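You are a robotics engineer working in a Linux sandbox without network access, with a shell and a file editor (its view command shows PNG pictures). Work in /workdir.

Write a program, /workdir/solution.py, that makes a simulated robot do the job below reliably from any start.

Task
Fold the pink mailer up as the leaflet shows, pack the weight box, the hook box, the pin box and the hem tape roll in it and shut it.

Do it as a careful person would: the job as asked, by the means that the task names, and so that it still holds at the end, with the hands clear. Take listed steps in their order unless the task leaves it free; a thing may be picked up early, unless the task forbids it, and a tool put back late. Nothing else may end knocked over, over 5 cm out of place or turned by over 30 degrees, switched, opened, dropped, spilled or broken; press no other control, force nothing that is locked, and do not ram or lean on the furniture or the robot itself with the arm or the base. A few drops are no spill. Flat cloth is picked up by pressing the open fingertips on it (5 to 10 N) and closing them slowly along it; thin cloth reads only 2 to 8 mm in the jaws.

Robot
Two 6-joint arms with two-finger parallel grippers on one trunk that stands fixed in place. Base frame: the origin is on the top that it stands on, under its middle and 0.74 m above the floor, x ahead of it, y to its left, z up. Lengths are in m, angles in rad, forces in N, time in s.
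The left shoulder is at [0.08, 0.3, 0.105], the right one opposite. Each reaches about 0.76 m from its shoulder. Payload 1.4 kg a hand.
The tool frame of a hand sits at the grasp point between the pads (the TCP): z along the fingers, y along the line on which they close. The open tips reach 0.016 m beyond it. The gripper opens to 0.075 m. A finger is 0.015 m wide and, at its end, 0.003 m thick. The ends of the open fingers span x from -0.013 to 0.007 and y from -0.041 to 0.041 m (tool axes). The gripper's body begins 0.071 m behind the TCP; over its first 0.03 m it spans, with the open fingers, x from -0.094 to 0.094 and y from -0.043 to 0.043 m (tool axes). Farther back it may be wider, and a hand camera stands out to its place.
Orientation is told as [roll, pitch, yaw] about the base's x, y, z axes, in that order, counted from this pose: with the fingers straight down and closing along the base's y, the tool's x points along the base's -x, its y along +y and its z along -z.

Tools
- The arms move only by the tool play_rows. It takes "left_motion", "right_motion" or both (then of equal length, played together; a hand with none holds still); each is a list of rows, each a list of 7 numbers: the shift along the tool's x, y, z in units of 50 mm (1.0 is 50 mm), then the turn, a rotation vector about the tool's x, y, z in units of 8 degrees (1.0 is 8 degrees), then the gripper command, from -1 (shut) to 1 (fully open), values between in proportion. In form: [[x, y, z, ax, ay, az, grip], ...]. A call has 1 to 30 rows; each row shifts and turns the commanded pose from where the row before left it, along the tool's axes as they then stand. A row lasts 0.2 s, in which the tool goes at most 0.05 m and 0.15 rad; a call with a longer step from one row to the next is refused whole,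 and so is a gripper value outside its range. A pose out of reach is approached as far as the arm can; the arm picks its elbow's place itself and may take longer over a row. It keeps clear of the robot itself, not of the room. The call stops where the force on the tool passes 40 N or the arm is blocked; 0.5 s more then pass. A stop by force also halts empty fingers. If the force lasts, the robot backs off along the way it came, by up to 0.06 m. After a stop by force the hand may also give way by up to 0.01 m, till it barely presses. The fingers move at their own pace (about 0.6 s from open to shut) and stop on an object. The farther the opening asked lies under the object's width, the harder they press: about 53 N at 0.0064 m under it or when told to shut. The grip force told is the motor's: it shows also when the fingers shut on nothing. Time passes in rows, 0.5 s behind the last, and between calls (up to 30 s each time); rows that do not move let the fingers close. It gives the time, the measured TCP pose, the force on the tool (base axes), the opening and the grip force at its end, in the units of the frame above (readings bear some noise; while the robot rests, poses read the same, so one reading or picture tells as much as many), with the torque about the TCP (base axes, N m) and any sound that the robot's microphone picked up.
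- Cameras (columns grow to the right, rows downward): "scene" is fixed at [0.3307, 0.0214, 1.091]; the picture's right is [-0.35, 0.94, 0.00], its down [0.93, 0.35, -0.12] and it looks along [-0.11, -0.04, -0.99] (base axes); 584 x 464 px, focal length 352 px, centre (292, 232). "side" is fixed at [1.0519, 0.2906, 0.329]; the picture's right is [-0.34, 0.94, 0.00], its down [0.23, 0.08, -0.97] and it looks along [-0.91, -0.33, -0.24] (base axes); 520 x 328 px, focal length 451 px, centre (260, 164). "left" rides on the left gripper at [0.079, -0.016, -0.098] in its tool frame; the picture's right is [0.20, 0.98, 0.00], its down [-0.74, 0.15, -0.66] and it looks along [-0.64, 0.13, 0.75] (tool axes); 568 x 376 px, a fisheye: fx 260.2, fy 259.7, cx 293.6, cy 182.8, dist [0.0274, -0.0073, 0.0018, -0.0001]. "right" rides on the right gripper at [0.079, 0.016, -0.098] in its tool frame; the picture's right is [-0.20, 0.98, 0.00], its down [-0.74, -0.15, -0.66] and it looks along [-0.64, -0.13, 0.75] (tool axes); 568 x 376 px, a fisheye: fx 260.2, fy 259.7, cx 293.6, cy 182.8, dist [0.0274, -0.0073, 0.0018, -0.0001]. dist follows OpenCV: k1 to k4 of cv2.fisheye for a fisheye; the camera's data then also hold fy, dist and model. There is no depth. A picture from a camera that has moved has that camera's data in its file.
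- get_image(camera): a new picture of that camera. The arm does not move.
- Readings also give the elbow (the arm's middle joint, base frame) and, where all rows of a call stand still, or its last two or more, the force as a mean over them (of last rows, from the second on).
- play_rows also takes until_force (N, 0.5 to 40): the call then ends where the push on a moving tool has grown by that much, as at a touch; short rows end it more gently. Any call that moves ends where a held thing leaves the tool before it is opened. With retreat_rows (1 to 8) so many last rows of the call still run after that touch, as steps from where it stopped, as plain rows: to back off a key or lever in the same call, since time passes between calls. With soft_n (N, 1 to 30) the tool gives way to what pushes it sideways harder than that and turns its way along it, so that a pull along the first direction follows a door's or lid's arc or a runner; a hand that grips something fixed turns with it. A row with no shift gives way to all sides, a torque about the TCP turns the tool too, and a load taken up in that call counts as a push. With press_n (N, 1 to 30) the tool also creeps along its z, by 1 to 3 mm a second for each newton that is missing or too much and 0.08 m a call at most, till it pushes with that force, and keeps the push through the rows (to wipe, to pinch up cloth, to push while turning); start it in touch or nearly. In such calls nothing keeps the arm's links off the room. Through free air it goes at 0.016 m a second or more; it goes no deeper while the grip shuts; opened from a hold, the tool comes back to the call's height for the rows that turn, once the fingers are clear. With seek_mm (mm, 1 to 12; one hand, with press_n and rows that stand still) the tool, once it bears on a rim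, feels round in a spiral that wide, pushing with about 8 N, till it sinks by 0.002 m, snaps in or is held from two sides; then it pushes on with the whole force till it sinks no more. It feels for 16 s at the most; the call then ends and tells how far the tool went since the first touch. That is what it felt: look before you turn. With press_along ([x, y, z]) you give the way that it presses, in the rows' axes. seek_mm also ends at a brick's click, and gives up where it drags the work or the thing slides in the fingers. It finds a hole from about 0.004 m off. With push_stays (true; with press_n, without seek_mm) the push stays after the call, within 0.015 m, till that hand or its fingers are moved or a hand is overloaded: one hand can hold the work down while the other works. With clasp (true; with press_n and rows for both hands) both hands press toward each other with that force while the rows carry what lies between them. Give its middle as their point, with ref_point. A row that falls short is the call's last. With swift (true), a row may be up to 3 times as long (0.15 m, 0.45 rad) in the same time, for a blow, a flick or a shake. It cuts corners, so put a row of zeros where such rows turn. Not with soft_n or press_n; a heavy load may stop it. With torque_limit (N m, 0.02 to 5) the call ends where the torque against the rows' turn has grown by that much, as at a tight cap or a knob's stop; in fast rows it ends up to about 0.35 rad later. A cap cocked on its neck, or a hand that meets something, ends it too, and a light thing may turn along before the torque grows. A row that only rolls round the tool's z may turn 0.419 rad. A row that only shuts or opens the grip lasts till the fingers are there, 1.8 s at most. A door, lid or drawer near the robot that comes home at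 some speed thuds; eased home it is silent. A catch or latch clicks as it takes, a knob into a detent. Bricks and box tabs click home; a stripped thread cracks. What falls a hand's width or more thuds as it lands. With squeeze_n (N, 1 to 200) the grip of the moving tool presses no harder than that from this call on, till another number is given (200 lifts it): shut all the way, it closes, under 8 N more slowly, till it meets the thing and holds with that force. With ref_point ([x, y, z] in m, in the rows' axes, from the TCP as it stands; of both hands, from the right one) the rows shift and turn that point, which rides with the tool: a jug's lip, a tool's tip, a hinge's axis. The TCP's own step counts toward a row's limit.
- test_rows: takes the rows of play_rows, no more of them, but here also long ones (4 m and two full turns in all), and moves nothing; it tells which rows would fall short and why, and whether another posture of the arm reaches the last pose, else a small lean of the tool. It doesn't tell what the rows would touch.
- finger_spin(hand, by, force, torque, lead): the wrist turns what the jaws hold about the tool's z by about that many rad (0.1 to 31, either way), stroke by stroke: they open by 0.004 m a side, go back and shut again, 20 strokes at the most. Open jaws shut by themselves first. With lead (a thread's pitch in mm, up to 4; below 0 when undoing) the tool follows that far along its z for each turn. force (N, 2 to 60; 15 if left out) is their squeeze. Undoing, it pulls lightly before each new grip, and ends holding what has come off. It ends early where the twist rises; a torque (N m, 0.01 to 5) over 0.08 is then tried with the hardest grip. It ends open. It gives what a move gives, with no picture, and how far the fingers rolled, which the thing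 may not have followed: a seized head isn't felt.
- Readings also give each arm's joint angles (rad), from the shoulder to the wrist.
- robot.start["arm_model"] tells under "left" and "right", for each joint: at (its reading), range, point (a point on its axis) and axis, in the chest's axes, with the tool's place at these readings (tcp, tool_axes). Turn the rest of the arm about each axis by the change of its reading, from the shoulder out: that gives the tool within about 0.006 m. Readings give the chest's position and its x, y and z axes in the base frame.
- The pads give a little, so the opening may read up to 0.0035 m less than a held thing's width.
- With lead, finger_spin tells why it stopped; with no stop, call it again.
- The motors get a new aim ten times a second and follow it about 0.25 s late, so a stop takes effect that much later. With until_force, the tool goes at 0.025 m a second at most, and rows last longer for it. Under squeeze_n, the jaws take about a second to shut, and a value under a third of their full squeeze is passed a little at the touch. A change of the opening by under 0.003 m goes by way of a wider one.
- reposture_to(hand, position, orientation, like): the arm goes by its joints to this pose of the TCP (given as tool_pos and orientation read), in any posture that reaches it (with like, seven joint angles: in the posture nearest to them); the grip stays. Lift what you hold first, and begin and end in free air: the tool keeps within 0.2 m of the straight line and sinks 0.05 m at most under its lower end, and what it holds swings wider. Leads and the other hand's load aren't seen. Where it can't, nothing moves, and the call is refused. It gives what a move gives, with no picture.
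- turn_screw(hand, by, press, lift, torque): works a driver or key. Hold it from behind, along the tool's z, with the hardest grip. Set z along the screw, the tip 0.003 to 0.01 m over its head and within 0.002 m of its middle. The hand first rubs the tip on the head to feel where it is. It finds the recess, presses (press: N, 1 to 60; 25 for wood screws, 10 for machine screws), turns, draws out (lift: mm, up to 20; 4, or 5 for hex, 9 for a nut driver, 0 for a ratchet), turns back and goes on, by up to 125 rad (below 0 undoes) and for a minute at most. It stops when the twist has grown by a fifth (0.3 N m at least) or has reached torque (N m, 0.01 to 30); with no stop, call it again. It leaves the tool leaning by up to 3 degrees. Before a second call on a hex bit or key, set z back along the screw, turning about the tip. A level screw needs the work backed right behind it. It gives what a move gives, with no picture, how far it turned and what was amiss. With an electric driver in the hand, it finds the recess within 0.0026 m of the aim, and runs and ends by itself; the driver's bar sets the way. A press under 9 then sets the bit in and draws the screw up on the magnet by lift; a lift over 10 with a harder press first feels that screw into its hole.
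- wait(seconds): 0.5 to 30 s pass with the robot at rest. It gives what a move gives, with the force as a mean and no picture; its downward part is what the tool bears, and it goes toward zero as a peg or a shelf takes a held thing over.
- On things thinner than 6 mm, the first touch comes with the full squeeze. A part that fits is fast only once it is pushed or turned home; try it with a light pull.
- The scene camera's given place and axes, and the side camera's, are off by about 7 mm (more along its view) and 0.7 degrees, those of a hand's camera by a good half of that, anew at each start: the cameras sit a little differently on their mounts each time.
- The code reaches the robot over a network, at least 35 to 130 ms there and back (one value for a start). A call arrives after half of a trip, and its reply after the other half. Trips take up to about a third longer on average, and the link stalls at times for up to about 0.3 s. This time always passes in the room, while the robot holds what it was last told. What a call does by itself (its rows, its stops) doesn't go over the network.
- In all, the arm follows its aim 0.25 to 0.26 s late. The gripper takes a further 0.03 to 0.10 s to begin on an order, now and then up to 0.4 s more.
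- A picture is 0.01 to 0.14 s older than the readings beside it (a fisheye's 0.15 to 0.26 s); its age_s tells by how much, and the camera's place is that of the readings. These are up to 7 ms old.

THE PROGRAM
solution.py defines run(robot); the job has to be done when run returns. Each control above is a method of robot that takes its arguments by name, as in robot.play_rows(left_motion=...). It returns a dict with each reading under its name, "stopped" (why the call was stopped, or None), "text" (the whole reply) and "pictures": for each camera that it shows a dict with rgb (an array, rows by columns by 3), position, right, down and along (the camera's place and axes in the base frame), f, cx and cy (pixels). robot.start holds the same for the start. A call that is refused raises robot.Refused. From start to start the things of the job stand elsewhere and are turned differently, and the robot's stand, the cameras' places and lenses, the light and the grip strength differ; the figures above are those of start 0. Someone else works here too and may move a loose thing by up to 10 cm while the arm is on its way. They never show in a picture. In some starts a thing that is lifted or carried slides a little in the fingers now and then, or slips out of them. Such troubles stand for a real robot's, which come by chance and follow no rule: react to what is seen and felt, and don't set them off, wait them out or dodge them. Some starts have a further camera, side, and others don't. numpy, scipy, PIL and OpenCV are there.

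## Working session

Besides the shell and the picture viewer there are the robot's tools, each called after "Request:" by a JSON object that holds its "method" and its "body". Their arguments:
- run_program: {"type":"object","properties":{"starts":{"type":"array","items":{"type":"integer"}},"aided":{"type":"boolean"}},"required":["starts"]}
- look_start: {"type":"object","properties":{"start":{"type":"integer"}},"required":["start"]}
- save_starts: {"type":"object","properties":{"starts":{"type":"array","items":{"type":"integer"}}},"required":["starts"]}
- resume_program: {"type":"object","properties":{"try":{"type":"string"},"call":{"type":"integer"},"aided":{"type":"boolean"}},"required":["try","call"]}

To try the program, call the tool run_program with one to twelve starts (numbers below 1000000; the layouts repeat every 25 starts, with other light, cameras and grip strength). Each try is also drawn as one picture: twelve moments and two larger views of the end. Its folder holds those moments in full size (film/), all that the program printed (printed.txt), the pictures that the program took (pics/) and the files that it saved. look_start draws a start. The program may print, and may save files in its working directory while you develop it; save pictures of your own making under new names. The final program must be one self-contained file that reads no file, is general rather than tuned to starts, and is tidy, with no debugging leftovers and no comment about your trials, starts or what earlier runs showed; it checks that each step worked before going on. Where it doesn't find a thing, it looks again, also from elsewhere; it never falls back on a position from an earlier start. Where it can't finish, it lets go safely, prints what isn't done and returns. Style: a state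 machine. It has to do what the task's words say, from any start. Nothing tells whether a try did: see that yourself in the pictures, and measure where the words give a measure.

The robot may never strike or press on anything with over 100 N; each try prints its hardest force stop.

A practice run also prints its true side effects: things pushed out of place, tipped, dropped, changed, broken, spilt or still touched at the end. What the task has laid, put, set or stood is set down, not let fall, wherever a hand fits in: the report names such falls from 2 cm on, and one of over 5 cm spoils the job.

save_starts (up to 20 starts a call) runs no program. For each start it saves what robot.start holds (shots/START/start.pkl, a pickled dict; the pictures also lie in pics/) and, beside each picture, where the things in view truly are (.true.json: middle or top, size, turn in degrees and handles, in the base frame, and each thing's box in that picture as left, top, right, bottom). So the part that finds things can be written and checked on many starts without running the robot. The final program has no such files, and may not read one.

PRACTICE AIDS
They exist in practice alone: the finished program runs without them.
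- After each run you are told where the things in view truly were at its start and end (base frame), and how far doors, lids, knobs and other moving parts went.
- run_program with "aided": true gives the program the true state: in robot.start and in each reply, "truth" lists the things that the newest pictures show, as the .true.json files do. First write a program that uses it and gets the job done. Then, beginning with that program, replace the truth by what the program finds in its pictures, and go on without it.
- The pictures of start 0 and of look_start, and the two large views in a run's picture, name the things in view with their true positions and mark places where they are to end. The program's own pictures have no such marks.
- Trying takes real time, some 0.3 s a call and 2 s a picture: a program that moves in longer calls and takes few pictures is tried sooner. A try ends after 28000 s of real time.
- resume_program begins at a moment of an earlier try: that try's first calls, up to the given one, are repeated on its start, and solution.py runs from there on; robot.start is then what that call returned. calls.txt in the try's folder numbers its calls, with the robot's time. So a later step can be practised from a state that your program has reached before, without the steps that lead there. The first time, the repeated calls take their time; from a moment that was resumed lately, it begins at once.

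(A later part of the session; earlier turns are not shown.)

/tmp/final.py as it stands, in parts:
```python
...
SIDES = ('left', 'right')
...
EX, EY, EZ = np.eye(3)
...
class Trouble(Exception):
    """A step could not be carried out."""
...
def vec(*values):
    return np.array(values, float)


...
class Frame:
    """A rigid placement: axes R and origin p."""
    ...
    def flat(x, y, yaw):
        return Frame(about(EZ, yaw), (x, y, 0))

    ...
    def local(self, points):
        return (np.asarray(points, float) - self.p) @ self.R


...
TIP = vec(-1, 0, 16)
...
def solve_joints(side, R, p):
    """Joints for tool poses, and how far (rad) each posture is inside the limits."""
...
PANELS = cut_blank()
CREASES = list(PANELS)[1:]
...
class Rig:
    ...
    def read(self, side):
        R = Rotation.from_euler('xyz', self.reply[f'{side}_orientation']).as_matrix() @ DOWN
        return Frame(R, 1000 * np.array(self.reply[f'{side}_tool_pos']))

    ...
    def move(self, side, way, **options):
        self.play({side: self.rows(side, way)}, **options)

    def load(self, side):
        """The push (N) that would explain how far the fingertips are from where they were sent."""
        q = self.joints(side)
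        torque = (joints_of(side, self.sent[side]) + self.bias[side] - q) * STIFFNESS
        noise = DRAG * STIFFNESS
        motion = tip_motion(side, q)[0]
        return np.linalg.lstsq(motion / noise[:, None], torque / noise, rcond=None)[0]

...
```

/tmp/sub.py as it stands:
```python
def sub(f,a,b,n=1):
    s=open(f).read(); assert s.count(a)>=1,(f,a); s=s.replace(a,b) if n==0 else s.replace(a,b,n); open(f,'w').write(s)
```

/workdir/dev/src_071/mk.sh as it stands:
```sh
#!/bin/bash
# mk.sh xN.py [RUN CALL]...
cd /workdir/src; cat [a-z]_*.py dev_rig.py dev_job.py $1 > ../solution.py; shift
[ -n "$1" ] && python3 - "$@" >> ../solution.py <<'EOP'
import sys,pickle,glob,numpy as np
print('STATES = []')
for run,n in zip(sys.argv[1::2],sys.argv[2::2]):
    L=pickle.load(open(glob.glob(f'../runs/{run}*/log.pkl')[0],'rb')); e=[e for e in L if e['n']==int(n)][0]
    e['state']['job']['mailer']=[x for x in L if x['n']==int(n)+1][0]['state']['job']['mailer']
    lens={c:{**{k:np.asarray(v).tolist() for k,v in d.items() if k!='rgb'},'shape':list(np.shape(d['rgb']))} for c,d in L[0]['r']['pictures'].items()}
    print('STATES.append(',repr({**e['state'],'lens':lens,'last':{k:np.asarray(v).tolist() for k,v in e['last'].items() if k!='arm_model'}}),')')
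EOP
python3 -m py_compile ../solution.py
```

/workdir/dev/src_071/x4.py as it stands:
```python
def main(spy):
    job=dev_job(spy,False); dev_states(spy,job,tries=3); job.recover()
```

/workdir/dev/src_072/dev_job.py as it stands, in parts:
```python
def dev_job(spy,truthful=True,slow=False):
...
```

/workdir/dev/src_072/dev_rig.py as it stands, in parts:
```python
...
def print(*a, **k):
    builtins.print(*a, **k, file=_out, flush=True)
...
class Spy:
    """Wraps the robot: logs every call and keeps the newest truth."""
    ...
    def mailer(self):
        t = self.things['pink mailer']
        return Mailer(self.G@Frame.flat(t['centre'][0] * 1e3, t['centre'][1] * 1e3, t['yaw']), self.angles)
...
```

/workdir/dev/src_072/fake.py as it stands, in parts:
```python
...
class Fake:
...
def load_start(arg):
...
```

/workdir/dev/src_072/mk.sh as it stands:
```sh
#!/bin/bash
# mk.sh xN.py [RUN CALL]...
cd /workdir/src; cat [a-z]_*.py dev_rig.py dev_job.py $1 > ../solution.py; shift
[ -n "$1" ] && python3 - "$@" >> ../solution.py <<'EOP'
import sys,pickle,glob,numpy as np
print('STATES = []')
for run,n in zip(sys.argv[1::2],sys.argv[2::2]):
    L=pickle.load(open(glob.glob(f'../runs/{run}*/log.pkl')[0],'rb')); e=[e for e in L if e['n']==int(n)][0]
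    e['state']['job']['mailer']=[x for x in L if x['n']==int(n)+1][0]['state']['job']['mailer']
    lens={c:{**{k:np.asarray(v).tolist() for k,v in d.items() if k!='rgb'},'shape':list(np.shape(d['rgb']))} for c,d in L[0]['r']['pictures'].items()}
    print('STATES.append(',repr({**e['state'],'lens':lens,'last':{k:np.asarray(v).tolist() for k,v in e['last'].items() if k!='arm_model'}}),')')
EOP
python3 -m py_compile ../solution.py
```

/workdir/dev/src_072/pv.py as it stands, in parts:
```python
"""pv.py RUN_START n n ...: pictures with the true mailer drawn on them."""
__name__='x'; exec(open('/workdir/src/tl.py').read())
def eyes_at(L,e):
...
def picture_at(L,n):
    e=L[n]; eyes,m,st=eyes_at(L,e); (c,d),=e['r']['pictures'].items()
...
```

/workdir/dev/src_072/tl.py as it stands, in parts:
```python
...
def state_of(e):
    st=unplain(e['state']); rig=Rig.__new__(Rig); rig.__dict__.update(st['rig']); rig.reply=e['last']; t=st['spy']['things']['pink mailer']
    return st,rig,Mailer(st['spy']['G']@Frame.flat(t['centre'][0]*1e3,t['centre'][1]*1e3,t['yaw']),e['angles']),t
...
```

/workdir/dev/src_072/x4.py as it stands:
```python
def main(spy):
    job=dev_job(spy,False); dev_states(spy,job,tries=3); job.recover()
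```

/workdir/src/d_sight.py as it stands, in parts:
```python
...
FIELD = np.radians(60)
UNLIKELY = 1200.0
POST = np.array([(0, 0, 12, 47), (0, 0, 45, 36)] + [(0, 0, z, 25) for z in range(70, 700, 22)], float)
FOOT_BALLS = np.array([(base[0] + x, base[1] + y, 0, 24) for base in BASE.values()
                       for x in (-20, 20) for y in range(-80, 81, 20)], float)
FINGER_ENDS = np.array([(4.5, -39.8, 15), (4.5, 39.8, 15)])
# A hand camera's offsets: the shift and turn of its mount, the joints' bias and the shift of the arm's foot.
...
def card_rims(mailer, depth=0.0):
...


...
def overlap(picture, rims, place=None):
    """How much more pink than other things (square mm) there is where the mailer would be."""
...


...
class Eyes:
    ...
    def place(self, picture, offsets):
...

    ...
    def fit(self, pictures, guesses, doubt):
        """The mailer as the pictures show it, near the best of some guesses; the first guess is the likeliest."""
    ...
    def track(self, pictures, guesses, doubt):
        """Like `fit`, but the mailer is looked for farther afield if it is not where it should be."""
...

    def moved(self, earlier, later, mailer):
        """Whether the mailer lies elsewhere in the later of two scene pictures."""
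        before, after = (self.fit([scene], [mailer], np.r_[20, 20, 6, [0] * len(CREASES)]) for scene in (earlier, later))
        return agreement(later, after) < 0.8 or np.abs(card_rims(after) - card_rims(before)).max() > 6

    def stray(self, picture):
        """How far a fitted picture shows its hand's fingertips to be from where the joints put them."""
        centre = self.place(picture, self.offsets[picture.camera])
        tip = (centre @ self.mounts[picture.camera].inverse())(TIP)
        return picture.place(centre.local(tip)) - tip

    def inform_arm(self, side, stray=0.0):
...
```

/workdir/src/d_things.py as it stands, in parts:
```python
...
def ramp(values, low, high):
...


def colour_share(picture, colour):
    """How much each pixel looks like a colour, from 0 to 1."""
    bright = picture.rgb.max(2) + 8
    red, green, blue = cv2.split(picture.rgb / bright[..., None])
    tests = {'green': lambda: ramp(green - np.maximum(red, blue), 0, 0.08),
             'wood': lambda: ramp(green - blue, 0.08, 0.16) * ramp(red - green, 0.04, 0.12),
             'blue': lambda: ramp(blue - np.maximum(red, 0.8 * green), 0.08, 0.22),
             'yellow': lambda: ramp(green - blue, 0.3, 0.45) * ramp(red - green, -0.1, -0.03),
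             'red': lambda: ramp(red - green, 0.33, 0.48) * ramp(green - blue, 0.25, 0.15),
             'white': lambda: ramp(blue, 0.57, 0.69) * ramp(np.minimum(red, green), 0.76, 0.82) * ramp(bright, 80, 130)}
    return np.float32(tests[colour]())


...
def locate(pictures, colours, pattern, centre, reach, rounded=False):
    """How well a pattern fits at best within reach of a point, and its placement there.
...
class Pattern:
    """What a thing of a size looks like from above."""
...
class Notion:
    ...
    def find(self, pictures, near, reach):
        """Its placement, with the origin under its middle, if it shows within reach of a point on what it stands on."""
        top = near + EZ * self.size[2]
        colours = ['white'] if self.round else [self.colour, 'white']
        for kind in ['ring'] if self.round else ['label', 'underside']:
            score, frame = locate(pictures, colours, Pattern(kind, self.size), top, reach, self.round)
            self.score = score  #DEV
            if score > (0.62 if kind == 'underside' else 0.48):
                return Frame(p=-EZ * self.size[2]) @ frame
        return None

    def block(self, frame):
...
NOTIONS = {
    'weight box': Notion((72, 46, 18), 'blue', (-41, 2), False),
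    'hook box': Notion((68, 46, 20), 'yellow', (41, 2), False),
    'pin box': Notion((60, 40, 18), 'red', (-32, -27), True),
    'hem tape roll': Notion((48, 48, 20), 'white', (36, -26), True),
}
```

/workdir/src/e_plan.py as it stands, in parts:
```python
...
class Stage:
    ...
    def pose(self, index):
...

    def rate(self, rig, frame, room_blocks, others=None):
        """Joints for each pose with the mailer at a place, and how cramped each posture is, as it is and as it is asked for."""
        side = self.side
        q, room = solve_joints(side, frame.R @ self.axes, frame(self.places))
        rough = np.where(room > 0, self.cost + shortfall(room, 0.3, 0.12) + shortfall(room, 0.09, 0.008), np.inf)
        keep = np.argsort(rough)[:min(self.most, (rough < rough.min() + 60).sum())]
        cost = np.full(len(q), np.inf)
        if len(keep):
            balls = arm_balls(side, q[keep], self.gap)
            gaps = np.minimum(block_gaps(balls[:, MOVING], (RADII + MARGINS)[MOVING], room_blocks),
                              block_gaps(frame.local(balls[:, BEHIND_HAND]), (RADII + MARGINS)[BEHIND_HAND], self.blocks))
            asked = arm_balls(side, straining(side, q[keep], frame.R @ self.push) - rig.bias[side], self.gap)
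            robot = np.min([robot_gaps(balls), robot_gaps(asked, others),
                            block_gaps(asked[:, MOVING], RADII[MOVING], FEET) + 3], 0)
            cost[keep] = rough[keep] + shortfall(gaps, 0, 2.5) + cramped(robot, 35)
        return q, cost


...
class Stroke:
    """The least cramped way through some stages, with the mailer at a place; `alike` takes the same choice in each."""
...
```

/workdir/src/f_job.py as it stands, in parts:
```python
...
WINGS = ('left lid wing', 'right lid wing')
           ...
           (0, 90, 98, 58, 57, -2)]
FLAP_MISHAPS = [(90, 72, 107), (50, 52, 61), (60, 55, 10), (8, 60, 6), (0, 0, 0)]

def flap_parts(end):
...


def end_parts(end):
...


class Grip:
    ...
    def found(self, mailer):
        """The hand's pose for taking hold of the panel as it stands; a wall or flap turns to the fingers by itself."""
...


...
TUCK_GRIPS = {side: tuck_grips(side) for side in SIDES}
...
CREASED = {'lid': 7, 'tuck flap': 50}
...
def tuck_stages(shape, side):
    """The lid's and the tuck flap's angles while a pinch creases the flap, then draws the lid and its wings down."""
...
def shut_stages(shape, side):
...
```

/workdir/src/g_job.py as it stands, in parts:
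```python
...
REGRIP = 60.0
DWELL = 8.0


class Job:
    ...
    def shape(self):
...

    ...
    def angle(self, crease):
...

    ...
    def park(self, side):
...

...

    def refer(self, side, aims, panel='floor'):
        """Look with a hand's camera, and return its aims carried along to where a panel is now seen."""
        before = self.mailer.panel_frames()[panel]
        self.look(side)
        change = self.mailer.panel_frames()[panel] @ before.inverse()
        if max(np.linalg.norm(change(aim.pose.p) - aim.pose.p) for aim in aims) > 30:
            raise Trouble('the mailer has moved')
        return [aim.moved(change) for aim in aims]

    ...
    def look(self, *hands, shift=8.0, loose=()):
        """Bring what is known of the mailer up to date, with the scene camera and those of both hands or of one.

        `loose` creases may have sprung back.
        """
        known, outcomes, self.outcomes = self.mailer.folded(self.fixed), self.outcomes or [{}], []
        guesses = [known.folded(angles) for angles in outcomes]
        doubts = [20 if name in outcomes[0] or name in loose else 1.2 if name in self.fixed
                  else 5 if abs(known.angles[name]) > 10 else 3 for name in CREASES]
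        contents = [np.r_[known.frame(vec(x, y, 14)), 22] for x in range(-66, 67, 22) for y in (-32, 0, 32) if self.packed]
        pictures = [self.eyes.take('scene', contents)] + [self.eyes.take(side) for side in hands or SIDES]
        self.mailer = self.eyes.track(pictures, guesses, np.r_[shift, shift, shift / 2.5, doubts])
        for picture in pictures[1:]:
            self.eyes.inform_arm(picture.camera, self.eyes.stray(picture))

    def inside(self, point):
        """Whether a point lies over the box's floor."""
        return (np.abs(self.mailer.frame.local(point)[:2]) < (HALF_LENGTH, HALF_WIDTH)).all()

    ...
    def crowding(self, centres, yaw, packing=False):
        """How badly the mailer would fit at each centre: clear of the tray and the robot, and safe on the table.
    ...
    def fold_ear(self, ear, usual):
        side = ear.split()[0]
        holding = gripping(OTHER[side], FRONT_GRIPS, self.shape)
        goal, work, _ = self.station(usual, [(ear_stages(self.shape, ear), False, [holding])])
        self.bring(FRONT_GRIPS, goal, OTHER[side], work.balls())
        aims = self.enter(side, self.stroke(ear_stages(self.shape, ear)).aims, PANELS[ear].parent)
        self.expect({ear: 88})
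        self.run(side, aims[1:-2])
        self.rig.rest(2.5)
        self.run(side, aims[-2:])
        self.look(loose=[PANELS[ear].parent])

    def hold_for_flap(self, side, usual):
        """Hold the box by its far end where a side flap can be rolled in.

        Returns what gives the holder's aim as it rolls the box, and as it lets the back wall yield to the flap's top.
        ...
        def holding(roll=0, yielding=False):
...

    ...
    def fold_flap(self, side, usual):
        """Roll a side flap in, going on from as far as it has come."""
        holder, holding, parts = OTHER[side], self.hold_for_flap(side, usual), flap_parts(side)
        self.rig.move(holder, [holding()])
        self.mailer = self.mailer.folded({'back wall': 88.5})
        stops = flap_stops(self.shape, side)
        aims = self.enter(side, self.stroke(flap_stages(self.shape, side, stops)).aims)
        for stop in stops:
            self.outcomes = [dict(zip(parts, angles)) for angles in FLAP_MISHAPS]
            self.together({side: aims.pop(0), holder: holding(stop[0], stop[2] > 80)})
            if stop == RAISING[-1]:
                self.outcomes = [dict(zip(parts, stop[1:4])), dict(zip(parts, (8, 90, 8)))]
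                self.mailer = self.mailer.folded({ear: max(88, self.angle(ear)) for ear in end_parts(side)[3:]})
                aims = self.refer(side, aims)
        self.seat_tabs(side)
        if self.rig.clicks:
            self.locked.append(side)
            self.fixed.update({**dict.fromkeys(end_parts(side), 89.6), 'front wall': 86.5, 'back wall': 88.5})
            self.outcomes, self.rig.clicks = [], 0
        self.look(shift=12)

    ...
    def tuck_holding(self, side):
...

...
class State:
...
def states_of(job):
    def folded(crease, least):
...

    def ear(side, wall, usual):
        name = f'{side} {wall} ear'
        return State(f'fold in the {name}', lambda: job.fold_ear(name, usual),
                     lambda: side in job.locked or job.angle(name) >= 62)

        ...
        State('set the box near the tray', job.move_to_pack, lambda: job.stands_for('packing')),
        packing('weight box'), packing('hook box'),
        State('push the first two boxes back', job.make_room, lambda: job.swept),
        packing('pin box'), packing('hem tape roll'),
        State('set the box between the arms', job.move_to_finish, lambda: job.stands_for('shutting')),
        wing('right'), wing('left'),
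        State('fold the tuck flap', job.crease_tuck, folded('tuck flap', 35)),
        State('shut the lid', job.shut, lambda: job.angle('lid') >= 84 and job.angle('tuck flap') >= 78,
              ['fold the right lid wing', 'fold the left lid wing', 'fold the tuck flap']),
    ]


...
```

```bash
cd /workdir/src; cat fake.py fk.sh; cat /tmp/s2.py | head -30; cat /tmp/sub.py
```

```text
"""Kinematic stand-in for the robot, to dry-run solution.py offline."""
import pickle,sys,numpy as np
exec(open('/workdir/solution.py').read())
import sys; _out=sys.stdout; LOG=type('N',(),{'append':lambda *a:None})()
class Fake:
    class Refused(Exception): pass
    def __init__(self,start):
        self.start=start; self.r=dict(start); rig=Rig(self); self.T={s:rig.read(s) for s in SIDES}; self.r['stopped']=None
    def put(self,s,T,gap):
        q,room=solve_joints(s,T.R,T.p); q=q[0]; m=MIRROR[s]
        if room[0]<-2e-2: print('   FAKE: out of reach',s,np.round(q,2).tolist())
        self.T[s]=T; self.r[s+'_tool_pos']=list(T.p/1e3); self.r[s+'_orientation']=list(Rotation.from_matrix(T.R@DOWN).as_euler('xyz'))
        self.r[s+'_joint angles']=[m*q[0],q[1],0,q[2],q[3],m*q[4]+np.pi/2,m*q[5]]; self.r[s+'_finger_gap']=self.squeeze(s,gap)/1e3
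    def squeeze(self,s,gap):
        self.r['heard']='click' if self.kw.get('squeeze_n')==10 else None
        if not self.r['heard']: del self.r['heard']
        return next((n.width-1 for n in NOTIONS.values() if abs(gap-n.width+10)<1e-3),max(gap,2.5))
    def play_rows(self,left_motion=None,right_motion=None,**kw):
        self.kw=kw; n=len(left_motion or right_motion); worst=1e9; low=1e9
        for k in range(n):
            for s,m in (('left',left_motion),('right',right_motion)):
                if m:
                    r=np.array(m[k]); assert np.linalg.norm(r[:3])<=1 and np.linalg.norm(r[3:6])*np.radians(8)<=.15
                    self.put(s,self.T[s]@Frame(turn(r[3:6]*np.radians(8)),r[:3]*50),(r[6]+1)*37.5)
            rig=Rig.__new__(Rig); rig.reply=self.r; rig.bias=self.job.rig.bias; b={s:arm_balls(s,rig.joints(s),rig.gap(s)) for s in SIDES}
            g=[robot_gaps(b['left'])[0],robot_gaps(b['right'])[0],robot_gaps(b['left'],b['right'])[0]+.01]
            if min(g)<worst: worst=min(g); who=['left','right','both'][np.argmin(g)],k,n,[rig.read(s).p.round().tolist() for s in SIDES]
            low=min(low,*[block_gaps(b[s][:,FINGER_COUNT:HAND_COUNT],RADII[FINGER_COUNT:HAND_COUNT],self.job.room[:2])[0] for s in SIDES])
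        if worst<12 or low<3: print('   FAKE: robot gap %.0f, table gap %.0f'%(worst,low),who,[x.name for x in __import__('traceback').extract_stack()][5:-4])
        self.r['t']+=n*.2+.6; self.r=dict(self.r); return self.r
    def test_rows(self,**kw): self.tests=getattr(self,'tests',0)+1; return {}
    def keep(self,spy):
        if self.name.isdigit(): pickle.dump((spy.state(),{k:v for k,v in self.r.items() if k not in('pictures','truth')}),open(f'/tmp/fk_{self.name}@{spy.number}.pkl','wb'))
    def wait(self,seconds): self.r['t']+=seconds; return self.r
    def get_image(self,camera): return dict(pictures={camera:self.start['pictures'].get(camera)})
def load_start(arg):
    import json,glob
    global STATE
    if '@' in arg:
        STATE,r=pickle.load(open(f'/tmp/fk_{arg}.pkl','rb')); s=load_start(arg.split('@')[0]); s.pop('truth'); STATE.update(last={},lens={c:dict(d,shape=d['rgb'].shape) for c,d in s['pictures'].items()}); return {**s,**r}
    if ':' in arg:
        d,n=arg.split(':'); L=pickle.load(open(glob.glob(f'/workdir/runs/{d}*/log.pkl')[0],'rb')); e=[e for e in L if e['n']==int(n)][0]
        e['state']['job']['mailer']=[x for x in L if x['n']==int(n)+1][0]['state']['job']['mailer']; r={**L[0]['r'],**e['last']}; r.pop('truth',0); STATE={**e['state'],'last':{},'lens':{c:dict(d,shape=np.shape(d['rgb'])) for c,d in r['pictures'].items()}}; return r
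    s=pickle.load(open(f'/workdir/shots/{arg}/start.pkl','rb')); s['truth']=sum([json.load(open(f))['things'] for f in glob.glob(f'/workdir/shots/{arg}/pics/*.true.json')],[]); return s
if __name__=='__main__':
    for a in sys.argv[1:]:
        f=Fake(load_start(a)); t=time.time(); f.name=a
        try: main(Spy(f))
        except Trouble as e: print('TROUBLE',e,[x.name for x in __import__('traceback').extract_tb(e.__traceback__)][2:])
        print(a,'robot time',round(f.r['t']),'cpu',round(time.time()-t,1),'tests',getattr(f,'tests',0))
#!/bin/bash
# dry-run several starts, two at a time; show only what is odd
cd /workdir/src; printf '%s\n' "$@" | OMP_NUM_THREADS=1 xargs -P2 -I{} sh -c 'python3 fake.py {} > /tmp/fake_{}.txt 2>&1'
for n in "$@"; do awk '/^[a-z]/{s=$0} /FAKE|^  [a-z]|Error|line [0-9]|LEFT|robot time/{print "  " s ": " $0} /^   (station|stroke|hold|press|grip|backstop|way|carry|legs)/{c=($1=="station"||$1=="stroke")?$3:($1=="grip")?$(NF-2):$2; if (c>70+60*($1=="legs")) print "  " s ":" substr($0,1,60)}' /tmp/fake_$n.txt | sed -E 's/ +/ /g' | cut -c1-150; done
import sys; args=sys.argv[1:]; sys.argv=['x']; __name__='x'
exec(open('/workdir/src/fake.py').read())
f=Fake(load_start(args[0])); f.name='x'; spy=Spy(f); job=dev_job(spy,False); self=job
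print(self.mailer.frame.p,self.mailer.frame.yaw,self.angle('lid'),self.angle('tuck flap'))
self.mailer=self.mailer.moved(Frame.flat(*map(float,args[1:4]))).folded({'lid':5,'tuck flap':51,'back wall':87.4})
for s in SIDES: self.park(s)
try:
    side=self.handier(shut_stages); work=self.stroke(shut_stages(self.shape,side),True); first=work.aims[0]
    for up in (0,12,24):
        p=reachable(side,first.pose.R,first.pose(TIP)+EZ*up); q=joints_of(side,p)
        print(up,q.round(2).tolist(),wrist_reach(q),self.rig.clearance(side,q[None],first.gap,self.room+self.mailer.blocks(),self.rig.balls('left')))
    dev_states(spy,job)
except Trouble as e: print(e)
def sub(f,a,b,n=1):
    s=open(f).read(); assert s.count(a)>=1,(f,a); s=s.replace(a,b) if n==0 else s.replace(a,b,n); open(f,'w').write(s)
```

```bash
cd /workdir/src; cp -r /workdir/src /workdir/dev/src_073 2>/dev/null; cat > /tmp/ed.py <<'E'
exec(open('/tmp/sub.py').read())
S='/workdir/src/d_sight.py'; G='/workdir/src/g_job.py'; F='/workdir/src/f_job.py'; T='/workdir/src/d_things.py'
sub(S,"UNLIKELY = 1200.0\n","UNLIKELY, SURPRISING = 1200.0, 750.0\n")
sub(S,'''    def moved(self, earlier, later, mailer):''','''    def reconsider(self, pictures, mailer, surprises, doubt):
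        """The mailer fitted anew if the pictures speak for one of some unexpected states of its creases."""
        def score(angles):
            rims = card_rims(mailer.folded(angles))
            return sum(overlap(picture, rims) for picture in pictures)

        best = max(surprises, key=score, default={})
        if score(best) < score({}) + SURPRISING:
            return mailer
        print('   surprise', best, round(score(best) - score({})))  #DEV
        return self.fit(pictures, [mailer.folded(best)], np.where([False] * 3 + [name in best for name in CREASES], 12, doubt))

    def moved(self, earlier, later, mailer):''')
sub(S,"        return picture.place(centre.local(tip)) - tip\n","        return np.clip(picture.place(centre.local(tip)) - tip, -STRAY, STRAY)\n")
sub(S,"FINGER_ENDS = ","STRAY = vec(12, 12, 4.5)\nFINGER_ENDS = ")
sub(G,'''        self.mailer = self.eyes.track(pictures, guesses, np.r_[shift, shift, shift / 2.5, doubts])
''','''        doubt = np.r_[shift, shift, shift / 2.5, doubts]
        self.mailer = self.eyes.track(pictures, guesses, doubt)
        self.mailer = self.eyes.reconsider(pictures, self.mailer, self.surprises(), doubt)
''')
sub(G,'''    def inside(self, point):''','''    def surprises(self):
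        """Ways in which the ears and flaps at the box's open ends may have sprung back or been missed."""
        ends = [side for side in SIDES if side not in self.locked and self.angle('back wall') > 30]
        flaps = [dict(zip(flap_parts(side), angles)) for side in ends for angles in FLAP_MISHAPS
                 if np.abs(np.subtract(angles, [self.angle(part) for part in flap_parts(side)])).sum() > 30]
        return flaps + [{ear: angle} for side in ends for ear in end_parts(side)[3:] for angle in (-35, 0, 40)
                        if self.angle(ear) >= EAR_IN and self.angle(f'{side} outer wall') < 22]

    def inside(self, point):''')
sub(G,"DWELL = 8.0\n","DWELL = 8.0\nEAR_IN = 62.0\n")
sub(G,"job.angle(name) >= 62)","job.angle(name) >= EAR_IN)")
sub(F,"(60, 55, 10), (8, 60, 6), (0, 0, 0)]","(60, 55, 10), (50, 6, 5), (8, 60, 6), (0, 0, 0)]")
sub(G,'''        self.run(side, aims[-2:])
        self.look(loose=[PANELS[ear].parent])
''','''        self.run(side, aims[-2:])
        self.look(loose=[PANELS[ear].parent])
        if 'front' in ear:
            self.park(side)
            self.look(side, loose=[ear])
''')
sub(G,'''    def refer(self, side, aims, panel='floor'):''','''    def refer(self, side, aims, panel='floor', most=30.0):''')
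sub(G,"for aim in aims) > 30:","for aim in aims) > most:")
sub(G,"                aims = self.refer(side, aims)\n","                aims = self.refer(side, aims, most=60)\n")
sub(G,'''        self.rig.move(holder, [holding()])
''','''        if min(self.angle(ear) for ear in end_parts(side)[3:]) < EAR_IN - 15:
            raise Trouble('an ear stands out')
        self.rig.move(holder, [holding()])
''')
# warm white
sub(T,'''             'white': lambda: ramp(blue, 0.57, 0.69) * ramp(np.minimum(red, green), 0.76, 0.82) * ramp(bright, 80, 130)}''',
'''             'white': lambda: ramp(blue, 0.57, 0.69) * ramp(np.minimum(red, green), 0.76, 0.82) * ramp(bright, 80, 130),
             'shaded white': lambda: ramp(blue, 0.47, 0.58) * ramp(green, 0.65, 0.72) * ramp(red - green, -0.02, 0.04)}''')
sub(T,'''        colours = ['white'] if self.round else [self.colour, 'white']
        for kind in ['ring'] if self.round else ['label', 'underside']:
            score, frame = locate(pictures, colours, Pattern(kind, self.size), top, reach, self.round)
            self.score = score  #DEV
            if score > (0.62 if kind == 'underside' else 0.48):
                return Frame(p=-EZ * self.size[2]) @ frame
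        return None
''','''        face, best = 'ring' if self.round else 'label', (0.0, None)
        for kind, white, least in [(face, 'white', 0.48), (face, 'shaded white', 0.58), ('underside', 'white', 0.66)]:
            if best[0] < 0.25 and not (self.round and kind != face):
                colours = [white] if self.round else [self.colour, white]
                score, frame = locate(pictures, colours, Pattern(kind, self.size), top, reach, self.round)
                best = max(best, (score - least, Frame(p=-EZ * self.size[2]) @ frame), key=lambda pair: pair[0])
        self.score = best[0]  #DEV
        return best[1]
''')
E
python3 /tmp/ed.py; cat lib.py; cat > /tmp/sp.py <<'E'
import sys; args=sys.argv[1:]; sys.argv=['x']; __name__='x'; exec(open('/workdir/src/pv.py').read())
import re
for run in args:
    L=load(run); out=[]
    for e in L:
        if e['name']!='get_image': continue
        st,rig,m,t=state_of(e); c=next(iter(e['r']['pictures']))
        if not(10<=st['spy']['number']<=14 and c=='left' or e['n'] in range(40,47) and c=='scene' and not out): continue
        p=None
        for name,N in NOTIONS.items():
            th=st['spy']['things'].get(name)
            if not th: continue
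            P=st['spy']['G'](np.array(th['centre'])*1e3); tip=rig.pose('left')(TIP)
            if P[2]>20 or th['tilt']>5 or c!='scene' and np.linalg.norm((P-tip)[:2])>60: continue
            if p is None: p,_,_=picture_at(L,e['n'])
            top=np.r_[P[:2]+(20,-15),P[2]+N.size[2]/2]; r=[]
            face='ring' if N.round else 'label'
            for kind,white in [(face,'white'),(face,'shaded white')]+[('underside','white')]*(not N.round):
                s,f=locate([p],[white] if N.round else [N.colour,white],Pattern(kind,N.size),top,330 if c=='scene' else 120,N.round); r.append((round(s,2),int(np.linalg.norm((f.p-P)[:2]))))
            out.append((e['n'],c,name[:4],'in' if (abs(m.frame.local(P)[:2])<(98,64)).all() else '',r))
    n=0
    for o in out:
        r=o[4]; best=max((s-l,d) for (s,d),l in zip(r,(.48,.58,.66)))
        if r[0][0]>.73 and r[0][1]<12: n+=1; continue
        if best[0]<0 and o[3]: continue
        print(run,*o,'MISS' if best[0]<0 else 'WRONG' if best[1]>12 else '')
    print(run,n,'plain of',len(out))
E
export OMP_NUM_THREADS=1; python3 /tmp/sp.py 073_117 073_100 073_108 073_118 073_112 > /tmp/a.txt 2>&1 & python3 /tmp/sp.py 073_103 073_107 073_113 073_114 073_116; wait; cat /tmp/a.txt
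```

```text
import glob,pickle,time,json,sys
for f in sorted(glob.glob('/workdir/src/[a-z]_*.py')): exec(compile(open(f).read(),f,'exec'))
np.set_printoptions(precision=1,suppress=True,linewidth=200)
class Still:
    Refused=Exception
    def __init__(s,start): s.start=start
def truth_of(n):
    return {t['name']:t for f in glob.glob(f'/workdir/shots/{n}/pics/*.true.json') for t in json.load(open(f))['things']}
def draw(pic,mailer,scale=1,extra=None):
    im=pic.rgb.astype('u1')[...,::-1].copy(); im[pic.hidden]=im[pic.hidden]*.6+[60,0,0]
    im=cv2.resize(im,None,fx=scale,fy=scale,interpolation=cv2.INTER_CUBIC)
    for m,c in ((extra,(0,255,0)),(mailer,(0,255,255))):
        if m is not None:
            for o in np.split(np.int32(np.round(((pic.project(card_rims(m))+.5)*scale-.5)*16)),RIM_ENDS): cv2.polylines(im,[o],True,c,1,cv2.LINE_AA,4)
    return im
def sheet(ims,cols,name='/workdir/dev/v.png'):
    h=max(i.shape[0] for i in ims); w=max(i.shape[1] for i in ims); ims=[cv2.copyMakeBorder(i,0,h-i.shape[0],0,w-i.shape[1],0) for i in ims]
    ims+=[np.zeros((h,w,3),'u1')]*(-len(ims)%cols); cv2.imwrite(name,np.vstack([np.hstack(ims[k:k+cols]) for k in range(0,len(ims),cols)]))
073_103 45 scene weig  [(0.67, 9), (0.53, 4), (0.09, 36)] 
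073_103 371 left weig in [(0.7, 3), (0.88, 1), (0.12, 35)] 
073_103 385 left weig in [(0.58, 11), (0.74, 12), (0.08, 31)] 
073_103 409 left hook in [(0.44, 3), (0.8, 2), (0.24, 8)] 
073_103 10 plain of 15
073_107 44 scene weig  [(0.61, 3), (0.66, 4), (0.05, 31)] 
073_107 294 left weig in [(0.32, 2), (0.64, 3), (0.1, 8)] 
073_107 304 left hook in [(0.49, 2), (0.84, 2), (0.26, 7)] 
073_107 307 left weig in [(0.64, 2), (0.77, 2), (0.11, 9)] 
073_107 322 left pin  in [(0.51, 40), (0.81, 2), (0.54, 83)] 
073_107 333 left hook in [(0.6, 2), (0.8, 3), (0.22, 2)] 
073_107 333 left hem  in [(0.2, 58), (0.76, 3)] 
073_107 8 plain of 16
073_113 44 scene hook  [(0.98, 12), (0.96, 12), (0.2, 18)] 
073_113 44 scene hem   [(0.94, 12), (0.79, 11)] 
073_113 319 left weig in [(0.69, 5), (0.88, 3), (0.12, 37)] 
073_113 329 left hook in [(0.64, 6), (1.0, 6), (0.22, 11)] 
073_113 332 left weig in [(0.66, 13), (0.7, 16), (0.07, 31)] WRONG
073_113 358 left hem  in [(0.69, 3), (0.83, 3)] 
073_113 7 plain of 13
073_114 43 scene weig  [(0.55, 99), (0.47, 220), (0.02, 39)] WRONG
073_114 43 scene pin   [(0.52, 3), (0.55, 321), (0.14, 301)] 
073_114 312 left weig in [(0.28, 2), (0.62, 3), (0.11, 16)] 
073_114 328 left weig in [(0.38, 2), (0.74, 2), (0.22, 1)] 
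073_114 328 left pin  in [(0.5, 1), (0.89, 2), (0.49, 73)] 
073_114 339 left hook in [(0.44, 146), (0.78, 1), (0.26, 4)] 
073_114 339 left hem  in [(0.17, 97), (0.82, 2)] 
073_114 6 plain of 16
073_116 44 scene weig  [(0.57, 6), (0.47, 8), (0.1, 30)] 
073_116 395 left hook in [(0.45, 12), (0.63, 11), (0.09, 39)] 
073_116 15 plain of 17
073_117 45 scene weig  [(0.82, 20), (0.54, 20), (0.13, 32)] WRONG
073_117 45 scene hook  [(0.92, 20), (0.65, 21), (0.17, 34)] WRONG
073_117 45 scene pin   [(0.99, 20), (0.78, 20), (0.23, 200)] WRONG
073_117 45 scene hem   [(0.97, 20), (0.79, 20)] WRONG
073_117 339 left weig  [(0.71, 7), (0.67, 7), (0.07, 28)] 
073_117 347 left weig in [(0.47, 1), (0.71, 1), (0.09, 36)] 
073_117 372 left hook in [(0.6, 4), (0.86, 4), (0.22, 8)] 
073_117 375 left weig in [(0.53, 1), (0.57, 8), (0.06, 33)] 
073_117 375 left hook in [(0.68, 0), (0.67, 10), (0.16, 31)] 
073_117 381 left pin   [(0.7, 7), (1.01, 7), (0.29, 5)] 
073_117 388 left pin  in [(0.7, 109), (0.98, 3), (0.46, 76)] 
073_117 392 left pin  in [(0.69, 106), (1.04, 2), (0.44, 137)] 
073_117 415 left hem   [(0.12, 68), (0.92, 5)] 
073_117 428 left hem   [(0.17, 71), (0.93, 5)] 
073_117 441 left hem   [(0.18, 73), (0.93, 5)] 
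073_117 5 plain of 20
073_100 45 scene weig  [(0.54, 88), (0.46, 305), (0.01, 56)] WRONG
073_100 45 scene hook  [(0.95, 13), (0.72, 13), (0.18, 33)] WRONG
073_100 45 scene pin   [(0.87, 13), (0.6, 13), (0.21, 198)] WRONG
073_100 45 scene hem   [(0.95, 12), (0.43, 12)] 
073_100 10 plain of 15
073_108 350 left weig in [(0.7, 2), (0.77, 2), (0.12, 40)] 
073_108 387 left hem  in [(0.71, 3), (0.89, 3)] 
073_108 11 plain of 14
073_118 45 scene weig  [(0.6, 19), (0.53, 17), (0.01, 23)] WRONG
073_118 45 scene hook  [(0.89, 16), (0.86, 16), (0.14, 22)] WRONG
073_118 45 scene pin   [(0.9, 16), (0.88, 16), (0.21, 248)] WRONG
073_118 45 scene hem   [(0.94, 16), (0.89, 16)] WRONG
073_118 353 left weig in [(0.66, 1), (0.79, 1), (0.1, 40)] 
073_118 366 left weig in [(0.73, 2), (0.82, 1), (0.06, 56)] 
073_118 389 left hem  in [(0.52, 2), (0.82, 3)] 
073_118 6 plain of 13
073_112 373 left weig in [(0.64, 8), (0.79, 8), (0.02, 58)] 
073_112 395 left hook in [(0.47, 29), (0.58, 16), (0.08, 30)] WRONG
073_112 398 left hook in [(0.67, 1), (0.85, 1), (0.2, 6)] 
073_112 398 left hem  in [(0.69, 1), (0.79, 1)] 
073_112 12 plain of 17
```

```bash
cd /workdir/src; sed -i 's/if best\[0\] < 0.25 and not/if best[0] < 0.35 and not/' d_things.py; cat > /tmp/wg.py <<'E'
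import sys; args=sys.argv[1:]; sys.argv=['x']; __name__='x'; exec(open('/workdir/src/tl.py').read())
for d in sorted(glob.glob('/workdir/runs/07[013]_start*')):
    run=d.split('/')[-1].replace('_start','_')
    try: L=load(run)
    except Exception: continue
    for num,w in ((16,'right lid wing'),(17,'left lid wing')):
        E=[e for e in L if e['name'] in('play_rows','wait') and e['state']['spy']['number']==num]
        if len(E)<12: continue
        A=np.array([[e['angles'][n] for n in ('lid','tuck flap',w)] for e in E]); k=np.argmax(A[:,2]>A[0,2]+4)
        if A[:,2].max()<60: continue
        P=np.array([e['state']['spy']['things']['pink mailer']['centre'][:2] for e in E])*1e3
        after=[e for e in L if e['n']>E[-1]['n']]
        print(run,w[0],'lid0 %d start lid %d tf %d | worst lid %d | slid %d creep %d | peak %d rest %d'%(A[0,0],A[k-1,0],A[k-1,1],A[k:,0].min(),np.linalg.norm(P[k-1]-P[0]),np.linalg.norm(P[-1]-P[k-1]),A[:,2].max(),A[-1,2]))
E
python3 /tmp/wg.py
```

```text
070_51 r lid0 -24 start lid -3 tf 7 | worst lid -8 | slid 1 creep 12 | peak 149 rest 86
070_51 l lid0 -12 start lid -5 tf 7 | worst lid -8 | slid 7 creep 3 | peak 148 rest 86
070_56 r lid0 -25 start lid -3 tf 6 | worst lid -5 | slid 1 creep 5 | peak 152 rest 88
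070_56 l lid0 -11 start lid -3 tf 5 | worst lid -6 | slid 2 creep 7 | peak 155 rest 89
070_59 r lid0 -19 start lid -3 tf 7 | worst lid -8 | slid 6 creep 12 | peak 153 rest 89
070_59 l lid0 -11 start lid -3 tf 6 | worst lid -5 | slid 9 creep 3 | peak 148 rest 86
070_61 r lid0 -22 start lid -6 tf 11 | worst lid -13 | slid 14 creep 14 | peak 146 rest 84
070_61 l lid0 -14 start lid -5 tf 9 | worst lid -8 | slid 13 creep 8 | peak 147 rest 84
070_62 r lid0 -20 start lid -7 tf 10 | worst lid -8 | slid 11 creep 1 | peak 154 rest 90
070_62 l lid0 -15 start lid -5 tf 7 | worst lid -7 | slid 1 creep 2 | peak 148 rest 85
070_63 r lid0 -21 start lid -3 tf 5 | worst lid -7 | slid 6 creep 13 | peak 157 rest 92
070_63 l lid0 -12 start lid -2 tf 5 | worst lid -3 | slid 1 creep 2 | peak 146 rest 84
070_67 r lid0 -22 start lid -3 tf 5 | worst lid -7 | slid 0 creep 5 | peak 153 rest 89
070_67 l lid0 -12 start lid -4 tf 5 | worst lid -5 | slid 1 creep 3 | peak 155 rest 89
070_68 r lid0 -20 start lid -1 tf 5 | worst lid -2 | slid 1 creep 6 | peak 150 rest 85
070_68 l lid0 -8 start lid 0 tf 4 | worst lid -1 | slid 2 creep 2 | peak 147 rest 84
070_70 r lid0 -27 start lid -6 tf 9 | worst lid -9 | slid 6 creep 5 | peak 150 rest 86
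070_70 l lid0 -15 start lid -5 tf 8 | worst lid -8 | slid 3 creep 4 | peak 155 rest 88
071_75 r lid0 -23 start lid -4 tf 7 | worst lid -7 | slid 6 creep 9 | peak 155 rest 90
071_75 l lid0 -12 start lid -3 tf 6 | worst lid -7 | slid 0 creep 9 | peak 143 rest 83
071_76 r lid0 -23 start lid -6 tf 9 | worst lid -9 | slid 5 creep 8 | peak 152 rest 89
071_76 l lid0 -14 start lid -5 tf 7 | worst lid -8 | slid 8 creep 6 | peak 153 rest 87
071_77 r lid0 -29 start lid -4 tf 8 | worst lid -7 | slid 3 creep 5 | peak 147 rest 85
071_77 l lid0 -13 start lid -4 tf 7 | worst lid -7 | slid 5 creep 5 | peak 153 rest 88
071_79 r lid0 -24 start lid -7 tf 10 | worst lid -10 | slid 2 creep 5 | peak 147 rest 85
071_79 l lid0 -16 start lid -6 tf 8 | worst lid -9 | slid 7 creep 4 | peak 156 rest 90
071_81 r lid0 -23 start lid -2 tf 5 | worst lid -3 | slid 2 creep 3 | peak 151 rest 87
071_81 l lid0 -9 start lid -2 tf 5 | worst lid -4 | slid 1 creep 4 | peak 150 rest 86
071_83 r lid0 -35 start lid -10 tf 11 | worst lid -14 | slid 6 creep 8 | peak 150 rest 85
071_83 l lid0 -20 start lid -11 tf 10 | worst lid -19 | slid 17 creep 17 | peak 153 rest 87
071_84 r lid0 -34 start lid -10 tf 13 | worst lid -26 | slid 17 creep 41 | peak 145 rest 83
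071_84 l lid0 -26 start lid -4 tf 9 | worst lid -5 | slid 1 creep 4 | peak 150 rest 87
071_86 r lid0 -22 start lid -6 tf 9 | worst lid -9 | slid 12 creep 7 | peak 150 rest 84
071_86 l lid0 -15 start lid -3 tf 7 | worst lid -5 | slid 1 creep 2 | peak 149 rest 86
071_87 r lid0 -22 start lid -4 tf 6 | worst lid -5 | slid 2 creep 4 | peak 152 rest 87
071_87 l lid0 -11 start lid -2 tf 5 | worst lid -3 | slid 1 creep 2 | peak 149 rest 85
071_92 r lid0 -33 start lid -4 tf 10 | worst lid -15 | slid 1 creep 26 | peak 149 rest 86
071_92 l lid0 -15 start lid -6 tf 9 | worst lid -11 | slid 11 creep 12 | peak 148 rest 85
071_93 r lid0 -25 start lid -2 tf 8 | worst lid -5 | slid 5 creep 9 | peak 147 rest 86
071_93 l lid0 -12 start lid -2 tf 7 | worst lid -5 | slid 6 creep 5 | peak 145 rest 83
073_100 r lid0 -24 start lid -4 tf 8 | worst lid -10 | slid 8 creep 14 | peak 157 rest 89
073_100 l lid0 -13 start lid -4 tf 7 | worst lid -10 | slid 3 creep 14 | peak 143 rest 83
073_103 r lid0 -24 start lid -3 tf 6 | worst lid -6 | slid 10 creep 7 | peak 154 rest 90
073_103 l lid0 -12 start lid -3 tf 6 | worst lid -6 | slid 2 creep 6 | peak 146 rest 85
073_107 r lid0 -23 start lid -2 tf 7 | worst lid -4 | slid 2 creep 5 | peak 148 rest 86
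073_107 l lid0 -10 start lid -4 tf 6 | worst lid -8 | slid 10 creep 9 | peak 149 rest 87
073_112 r lid0 -23 start lid -5 tf 8 | worst lid -8 | slid 7 creep 10 | peak 151 rest 87
073_112 l lid0 -14 start lid -4 tf 7 | worst lid -5 | slid 2 creep 6 | peak 148 rest 85
073_113 r lid0 -22 start lid -6 tf 9 | worst lid -10 | slid 12 creep 13 | peak 149 rest 86
073_113 l lid0 -14 start lid -5 tf 7 | worst lid -8 | slid 10 creep 8 | peak 145 rest 83
073_114 r lid0 -27 start lid -2 tf 8 | worst lid -3 | slid 5 creep 4 | peak 146 rest 84
073_114 l lid0 -10 start lid -4 tf 8 | worst lid -6 | slid 8 creep 4 | peak 151 rest 86
073_116 r lid0 -27 start lid -6 tf 9 | worst lid -12 | slid 7 creep 17 | peak 144 rest 84
073_116 l lid0 -15 start lid -8 tf 11 | worst lid -15 | slid 8 creep 3 | peak 158 rest 90
073_118 r lid0 -48 start lid -16 tf 20 | worst lid -36 | slid 22 creep 56 | peak 136 rest 77
073_118 l lid0 -36 start lid -15 tf 17 | worst lid -29 | slid 23 creep 33 | peak 142 rest 81
```

```bash
cd /workdir/src; ./mk.sh x4.py >/dev/null; cat > /tmp/s3.py <<'E'
import sys; args=sys.argv[1:]; sys.argv=['x']; __name__='x'
exec(open('/workdir/src/fake.py').read())
f=Fake(load_start(args[0])); f.name='x'; spy=Spy(f); job=dev_job(spy,False); self=job
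print(self.mailer.frame.p,self.mailer.frame.yaw,self.angle('lid'),self.tray[0].p,self.tray[0].yaw)
S={s:self.tuck_holding(s) for s in SIDES}
for yaw in (255,270,285):
    print(yaw)
    for x in (215,235,255,275,295):
        row=[]
        for y in range(-100,61,20):
            c=[]
            for s in SIDES:
                try: c.append(Stroke(self.rig,S[s],Frame.flat(x,y,yaw),self.room,None,True).cost)
                except Trouble: c.append(999)
            row.append('%3d/%3d/%3d'%(min(999,c[0]),min(999,c[1]),min(999,self.crowding(vec(x,y,0)[None],yaw)[0])))
        print(x,*row)
for k,g in enumerate(TUCK_GRIPS['left']):
    q,room=solve_joints('left',*(lambda p:(p.R,p.p))(g.found(self.mailer.moved(Frame.flat(281,-28,254))))); q2,room2=solve_joints('left',*(lambda p:(p.R,p.p))(Frame.flat(281,-28,254)@g.pose))
    if k%2: print(k,q[0].round(2).tolist(),room.round(2).tolist(),q2[0].round(2).tolist(),room2.round(2).tolist())
E
python3 /tmp/s3.py 073_start108:387
```

```text
[251.7 -45.4   0. ] -120.30536530258962 -40.43665839504223 [331.3 191.6   0. ] 145.00000000000003
255
215 101/  0/  0 101/  0/  0   2/  0/  0   0/  0/  0   0/  0/  0   0/  0/  0   0/  0/  0   0/  0/ 50   0/  0/186
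235 101/  0/  0 101/  0/  0 101/  0/  0  46/  0/  0   1/  0/  0   0/  0/  0   0/  0/ 27   0/  0/137   1/  0/237
255 104/  0/  0 102/  0/  0 101/  0/  0  86/  0/  0  32/  0/  0  30/  0/ 10   6/  0/ 94   3/  0/237   4/  0/237
275 999/  0/  0 999/  0/  0 110/  0/  0  39/  0/  0  31/  0/  1  23/  0/ 60  21/  0/204  20/  0/237  21/  0/237
295 999/  0/  0 999/  0/  0 999/  0/  0 999/  0/  0 108/  0/  4  24/  0/ 76  23/  0/234  24/  0/237  35/  0/237
270
215   0/  0/  0   0/  0/  0   0/  0/  0   0/  0/  0   0/  0/  0   0/  0/  0   0/  0/  4   0/  0/ 72   0/  0/226
235   0/  0/  0   0/  0/  0   0/  0/  0   0/  0/  0   0/  0/  0   0/  0/  0   0/  0/ 43   0/  0/171   0/  0/237
255   1/  0/  0   0/  0/  0   0/  0/  0   0/  0/  0   0/  0/  0   0/  0/ 21   0/  0/123   0/  0/237   0/  0/237
275 101/  0/  0  15/  0/  0   0/  0/  0   0/  0/  0   0/  0/  7   0/  0/ 84   0/  0/237   0/  0/237   0/  0/237
295 101/  1/  0 101/  0/  0 101/  0/  0  14/  0/  0   1/  0/ 51   0/  0/189   0/  1/237   0/ 14/237   0/101/237
285
215   0/  1/  0   0/  0/  0   0/  0/  0   0/  0/  0   0/  0/  0   0/  0/  0   0/  0/  0   0/  0/ 44   0/  2/174
235   0/  4/  0   0/  2/  0   0/  1/  0   0/  0/  0   0/  0/  0   0/  0/  0   0/  1/ 22   0/ 46/126   0/101/237
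255   0/ 23/  0   0/ 12/  0   0/  4/  0   0/  3/  0   0/  6/  0   0/ 33/  7   0/ 38/ 86   0/ 91/237   0/101/237
275   0/ 26/  0   0/ 23/  0   0/ 22/  0   0/ 21/  0   0/ 22/  0   0/ 24/ 53   0/ 36/192   0/ 44/237   0/110/237
295   0/146/  0   0/ 72/  0   0/ 36/  0   0/ 25/  0   0/ 24/ 29   0/ 25/142   0/114/237   0/999/237   0/999/237
1 [-0.62, 1.0, 0.24, 1.83, 0.25, -1.92] [-0.85] [-0.7, 0.73, 0.46, 1.86, 0.25, -2.0] [-0.32]
3 [-0.76, 1.0, 0.24, 1.8, 0.24, 1.07] [-1.51] [-0.87, 0.85, 0.24, 1.91, 0.23, 0.97] [-0.69]
5 [-0.54, 1.03, 0.24, 1.74, 0.51, -1.87] [-0.35] [-0.61, 0.48, 1.01, 1.48, 0.5, -1.94] [0.05]
7 [-0.68, 0.98, 0.24, 1.71, 0.48, 1.11] [-1.0] [-0.77, 0.83, 0.24, 1.82, 0.46, 1.01] [-0.29]
9 [-0.48, 0.87, 0.66, 1.43, 0.77, -1.85] [0.11] [-0.53, 0.38, 1.32, 1.22, 0.76, -1.92] [0.14]
11 [-0.6, 0.99, 0.24, 1.62, 0.74, 1.13] [-0.47] [-0.68, 0.51, 0.89, 1.39, 0.72, 1.03] [0.14]
13 [-0.44, 0.76, 1.05, 1.08, 1.03, -1.88] [0.17] [-0.48, 0.33, 1.57, 0.93, 1.02, -1.96] [0.1]
15 [-0.53, 0.84, 0.6, 1.31, 1.0, 1.1] [0.07] [-0.59, 0.35, 1.26, 1.06, 0.98, 1.0] [0.47]
```

```bash
cd /workdir/src; python3 - <<'E'
exec(open('/tmp/sub.py').read())
sub('/workdir/src/e_plan.py',"keep = np.argsort(rough)[:min(self.most, (rough < rough.min() + 60).sum())]","keep = np.argsort(rough)[:min(self.most, (rough < rough.min() + (60 if len(q) > self.most else 900)).sum())]")
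E
./mk.sh x4.py >/dev/null; cat > /tmp/s3.py <<'E'
import sys; args=sys.argv[1:]; sys.argv=['x']; __name__='x'
exec(open('/workdir/src/fake.py').read())
f=Fake(load_start(args[0])); f.name='x'; spy=Spy(f); job=dev_job(spy,False); self=job
later = self.shape.folded(dict.fromkeys(WINGS, 88)).moved(Frame(p=-EY * 22))
S=[self.tuck_holding('left'),shut_stages(later.folded(CREASED),'right'),shut_stages(later.folded(CREASED),'left'),tuck_stages(later,'right')]
for yaw in (240,255,270,285):
    print(yaw)
    for x in (235,255,275,295,315):
        row=[]
        for y in range(-100,1,20):
            c=[]
            for s in S:
                try: c.append(Stroke(self.rig,s,Frame.flat(x,y,yaw),self.room,None,True).cost)
                except Trouble: c.append(999)
            row.append('/'.join('%3d'%min(999,v) for v in c+[self.crowding(vec(x,y,0)[None],yaw)[0]]))
        print(x,*row,sep='  ')
E
python3 /tmp/s3.py 073_start108:387
```

```text
240
235  999/999/708/183/  0  376/999/229/582/  0  316/999/129/647/  0  314/999/100/527/  0  313/999/ 91/999/  0  314/999/104/999/  0
255  999/ 25/184/ 42/  0  999/165/129/198/  0  999/433/118/379/  0  999/389/111/509/  0  319/409/111/676/  0  329/119/126/999/  0
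275  999/ 12/198/ 25/  0  999/ 16/159/ 27/  0  999/ 22/146/127/  0  999/ 24/151/335/  0  999/ 21/173/169/  0  999/ 16/215/615/  5
295  999/ 12/999/ 26/  0  999/ 12/999/ 11/  0  999/ 12/999/ 28/  0  999/ 12/999/105/  0  999/ 12/999/144/  0  999/ 12/999/103/ 36
315  999/ 12/999/  9/  0  999/ 12/999/  9/  0  999/ 12/999/  7/  0  999/ 12/999/ 19/  0  999/ 12/999/104/  9  999/ 13/999/ 88/ 93
255
235  101/574/ 37/ 48/  0  101/ 86/ 35/ 87/  0  101/641/ 32/205/  0   46/999/ 33/286/  0    1/999/ 32/319/  0    0/999/ 28/999/  0
255  104/ 22/ 28/ 66/  0  102/ 35/ 28/ 79/  0  101/ 38/ 27/112/  0   86/129/ 27/167/  0   32/335/ 27/256/  0   30/365/ 27/326/ 10
275  999/ 13/ 68/ 90/  0  999/ 13/ 29/ 17/  0  110/ 14/ 28/ 24/  0   39/ 17/ 28/ 32/  0   31/ 28/ 28/ 47/  1   23/ 30/ 28/140/ 60
295  999/ 13/999/ 40/  0  999/ 13/154/  9/  0  999/ 13/ 44/  9/  0  366/ 13/ 30/ 12/  0  108/ 13/ 29/  8/  4   24/ 16/ 29/ 10/ 76
315  999/ 14/999/ 41/  0  999/ 14/999/  8/  0  431/ 14/999/  2/  0  344/ 14/155/  3/  0  329/ 14/ 96/  7/ 10  315/ 14/ 82/  5/ 94
270
235    0/ 80/999/415/  0    0/ 21/999/116/  0    0/ 35/847/ 98/  0    0/ 30/999/157/  0    0/ 40/776/198/  0    0/269/290/181/  0
255    1/ 24/560/999/  0    0/ 15/175/152/  0    0/ 16/ 42/186/  0    0/ 26/ 41/109/  0    0/ 27/ 37/155/  0    0/ 30/ 30/117/ 21
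275  101/ 27/ 41/999/  0   15/ 21/ 33/999/  0    0/ 16/ 27/999/  0    0/ 15/ 27/120/  0    0/ 16/ 27/ 21/  7    0/ 21/ 21/ 32/ 84
295  101/ 28/ 27/759/  0  101/ 27/ 27/224/  0  101/ 27/ 27/224/  0   14/ 27/ 27/120/  0    1/ 27/ 27/ 11/ 51    0/ 27/ 27/  4/189
315  101/ 28/ 44/655/  0  101/ 27/ 27/122/  0  101/ 27/ 27/116/  0  101/ 27/ 27/102/  0  101/ 27/ 27/  7/ 32  101/ 27/ 27/  1/150
285
235    0/ 43/999/999/  0    0/ 29/999/999/  0    0/ 28/999/790/  0    0/ 27/999/258/  0    0/ 27/999/177/  0    0/ 28/999/144/  0
255    0/ 71/999/999/  0    0/ 31/415/999/  0    0/ 29/470/715/  0    0/ 28/999/654/  0    0/ 28/433/117/  0    0/ 27/420/109/  7
275    0/130/149/999/  0    0/ 56/147/999/  0    0/ 30/ 30/999/  0    0/ 29/ 92/650/  0    0/ 28/ 39/119/  0    0/ 28/ 31/109/ 53
295    0/177/ 31/999/  0    0/116/ 34/894/  0    0/ 65/ 34/800/  0    0/ 38/ 21/332/  0    0/ 30/ 18/125/ 29    0/ 29/ 16/ 81/142
315    0/240/ 27/999/  0    0/148/ 27/999/  0    0/111/ 27/745/  0    0/109/ 27/360/ 11    0/ 90/ 27/293/ 99    0/ 82/ 14/ 81/237
```

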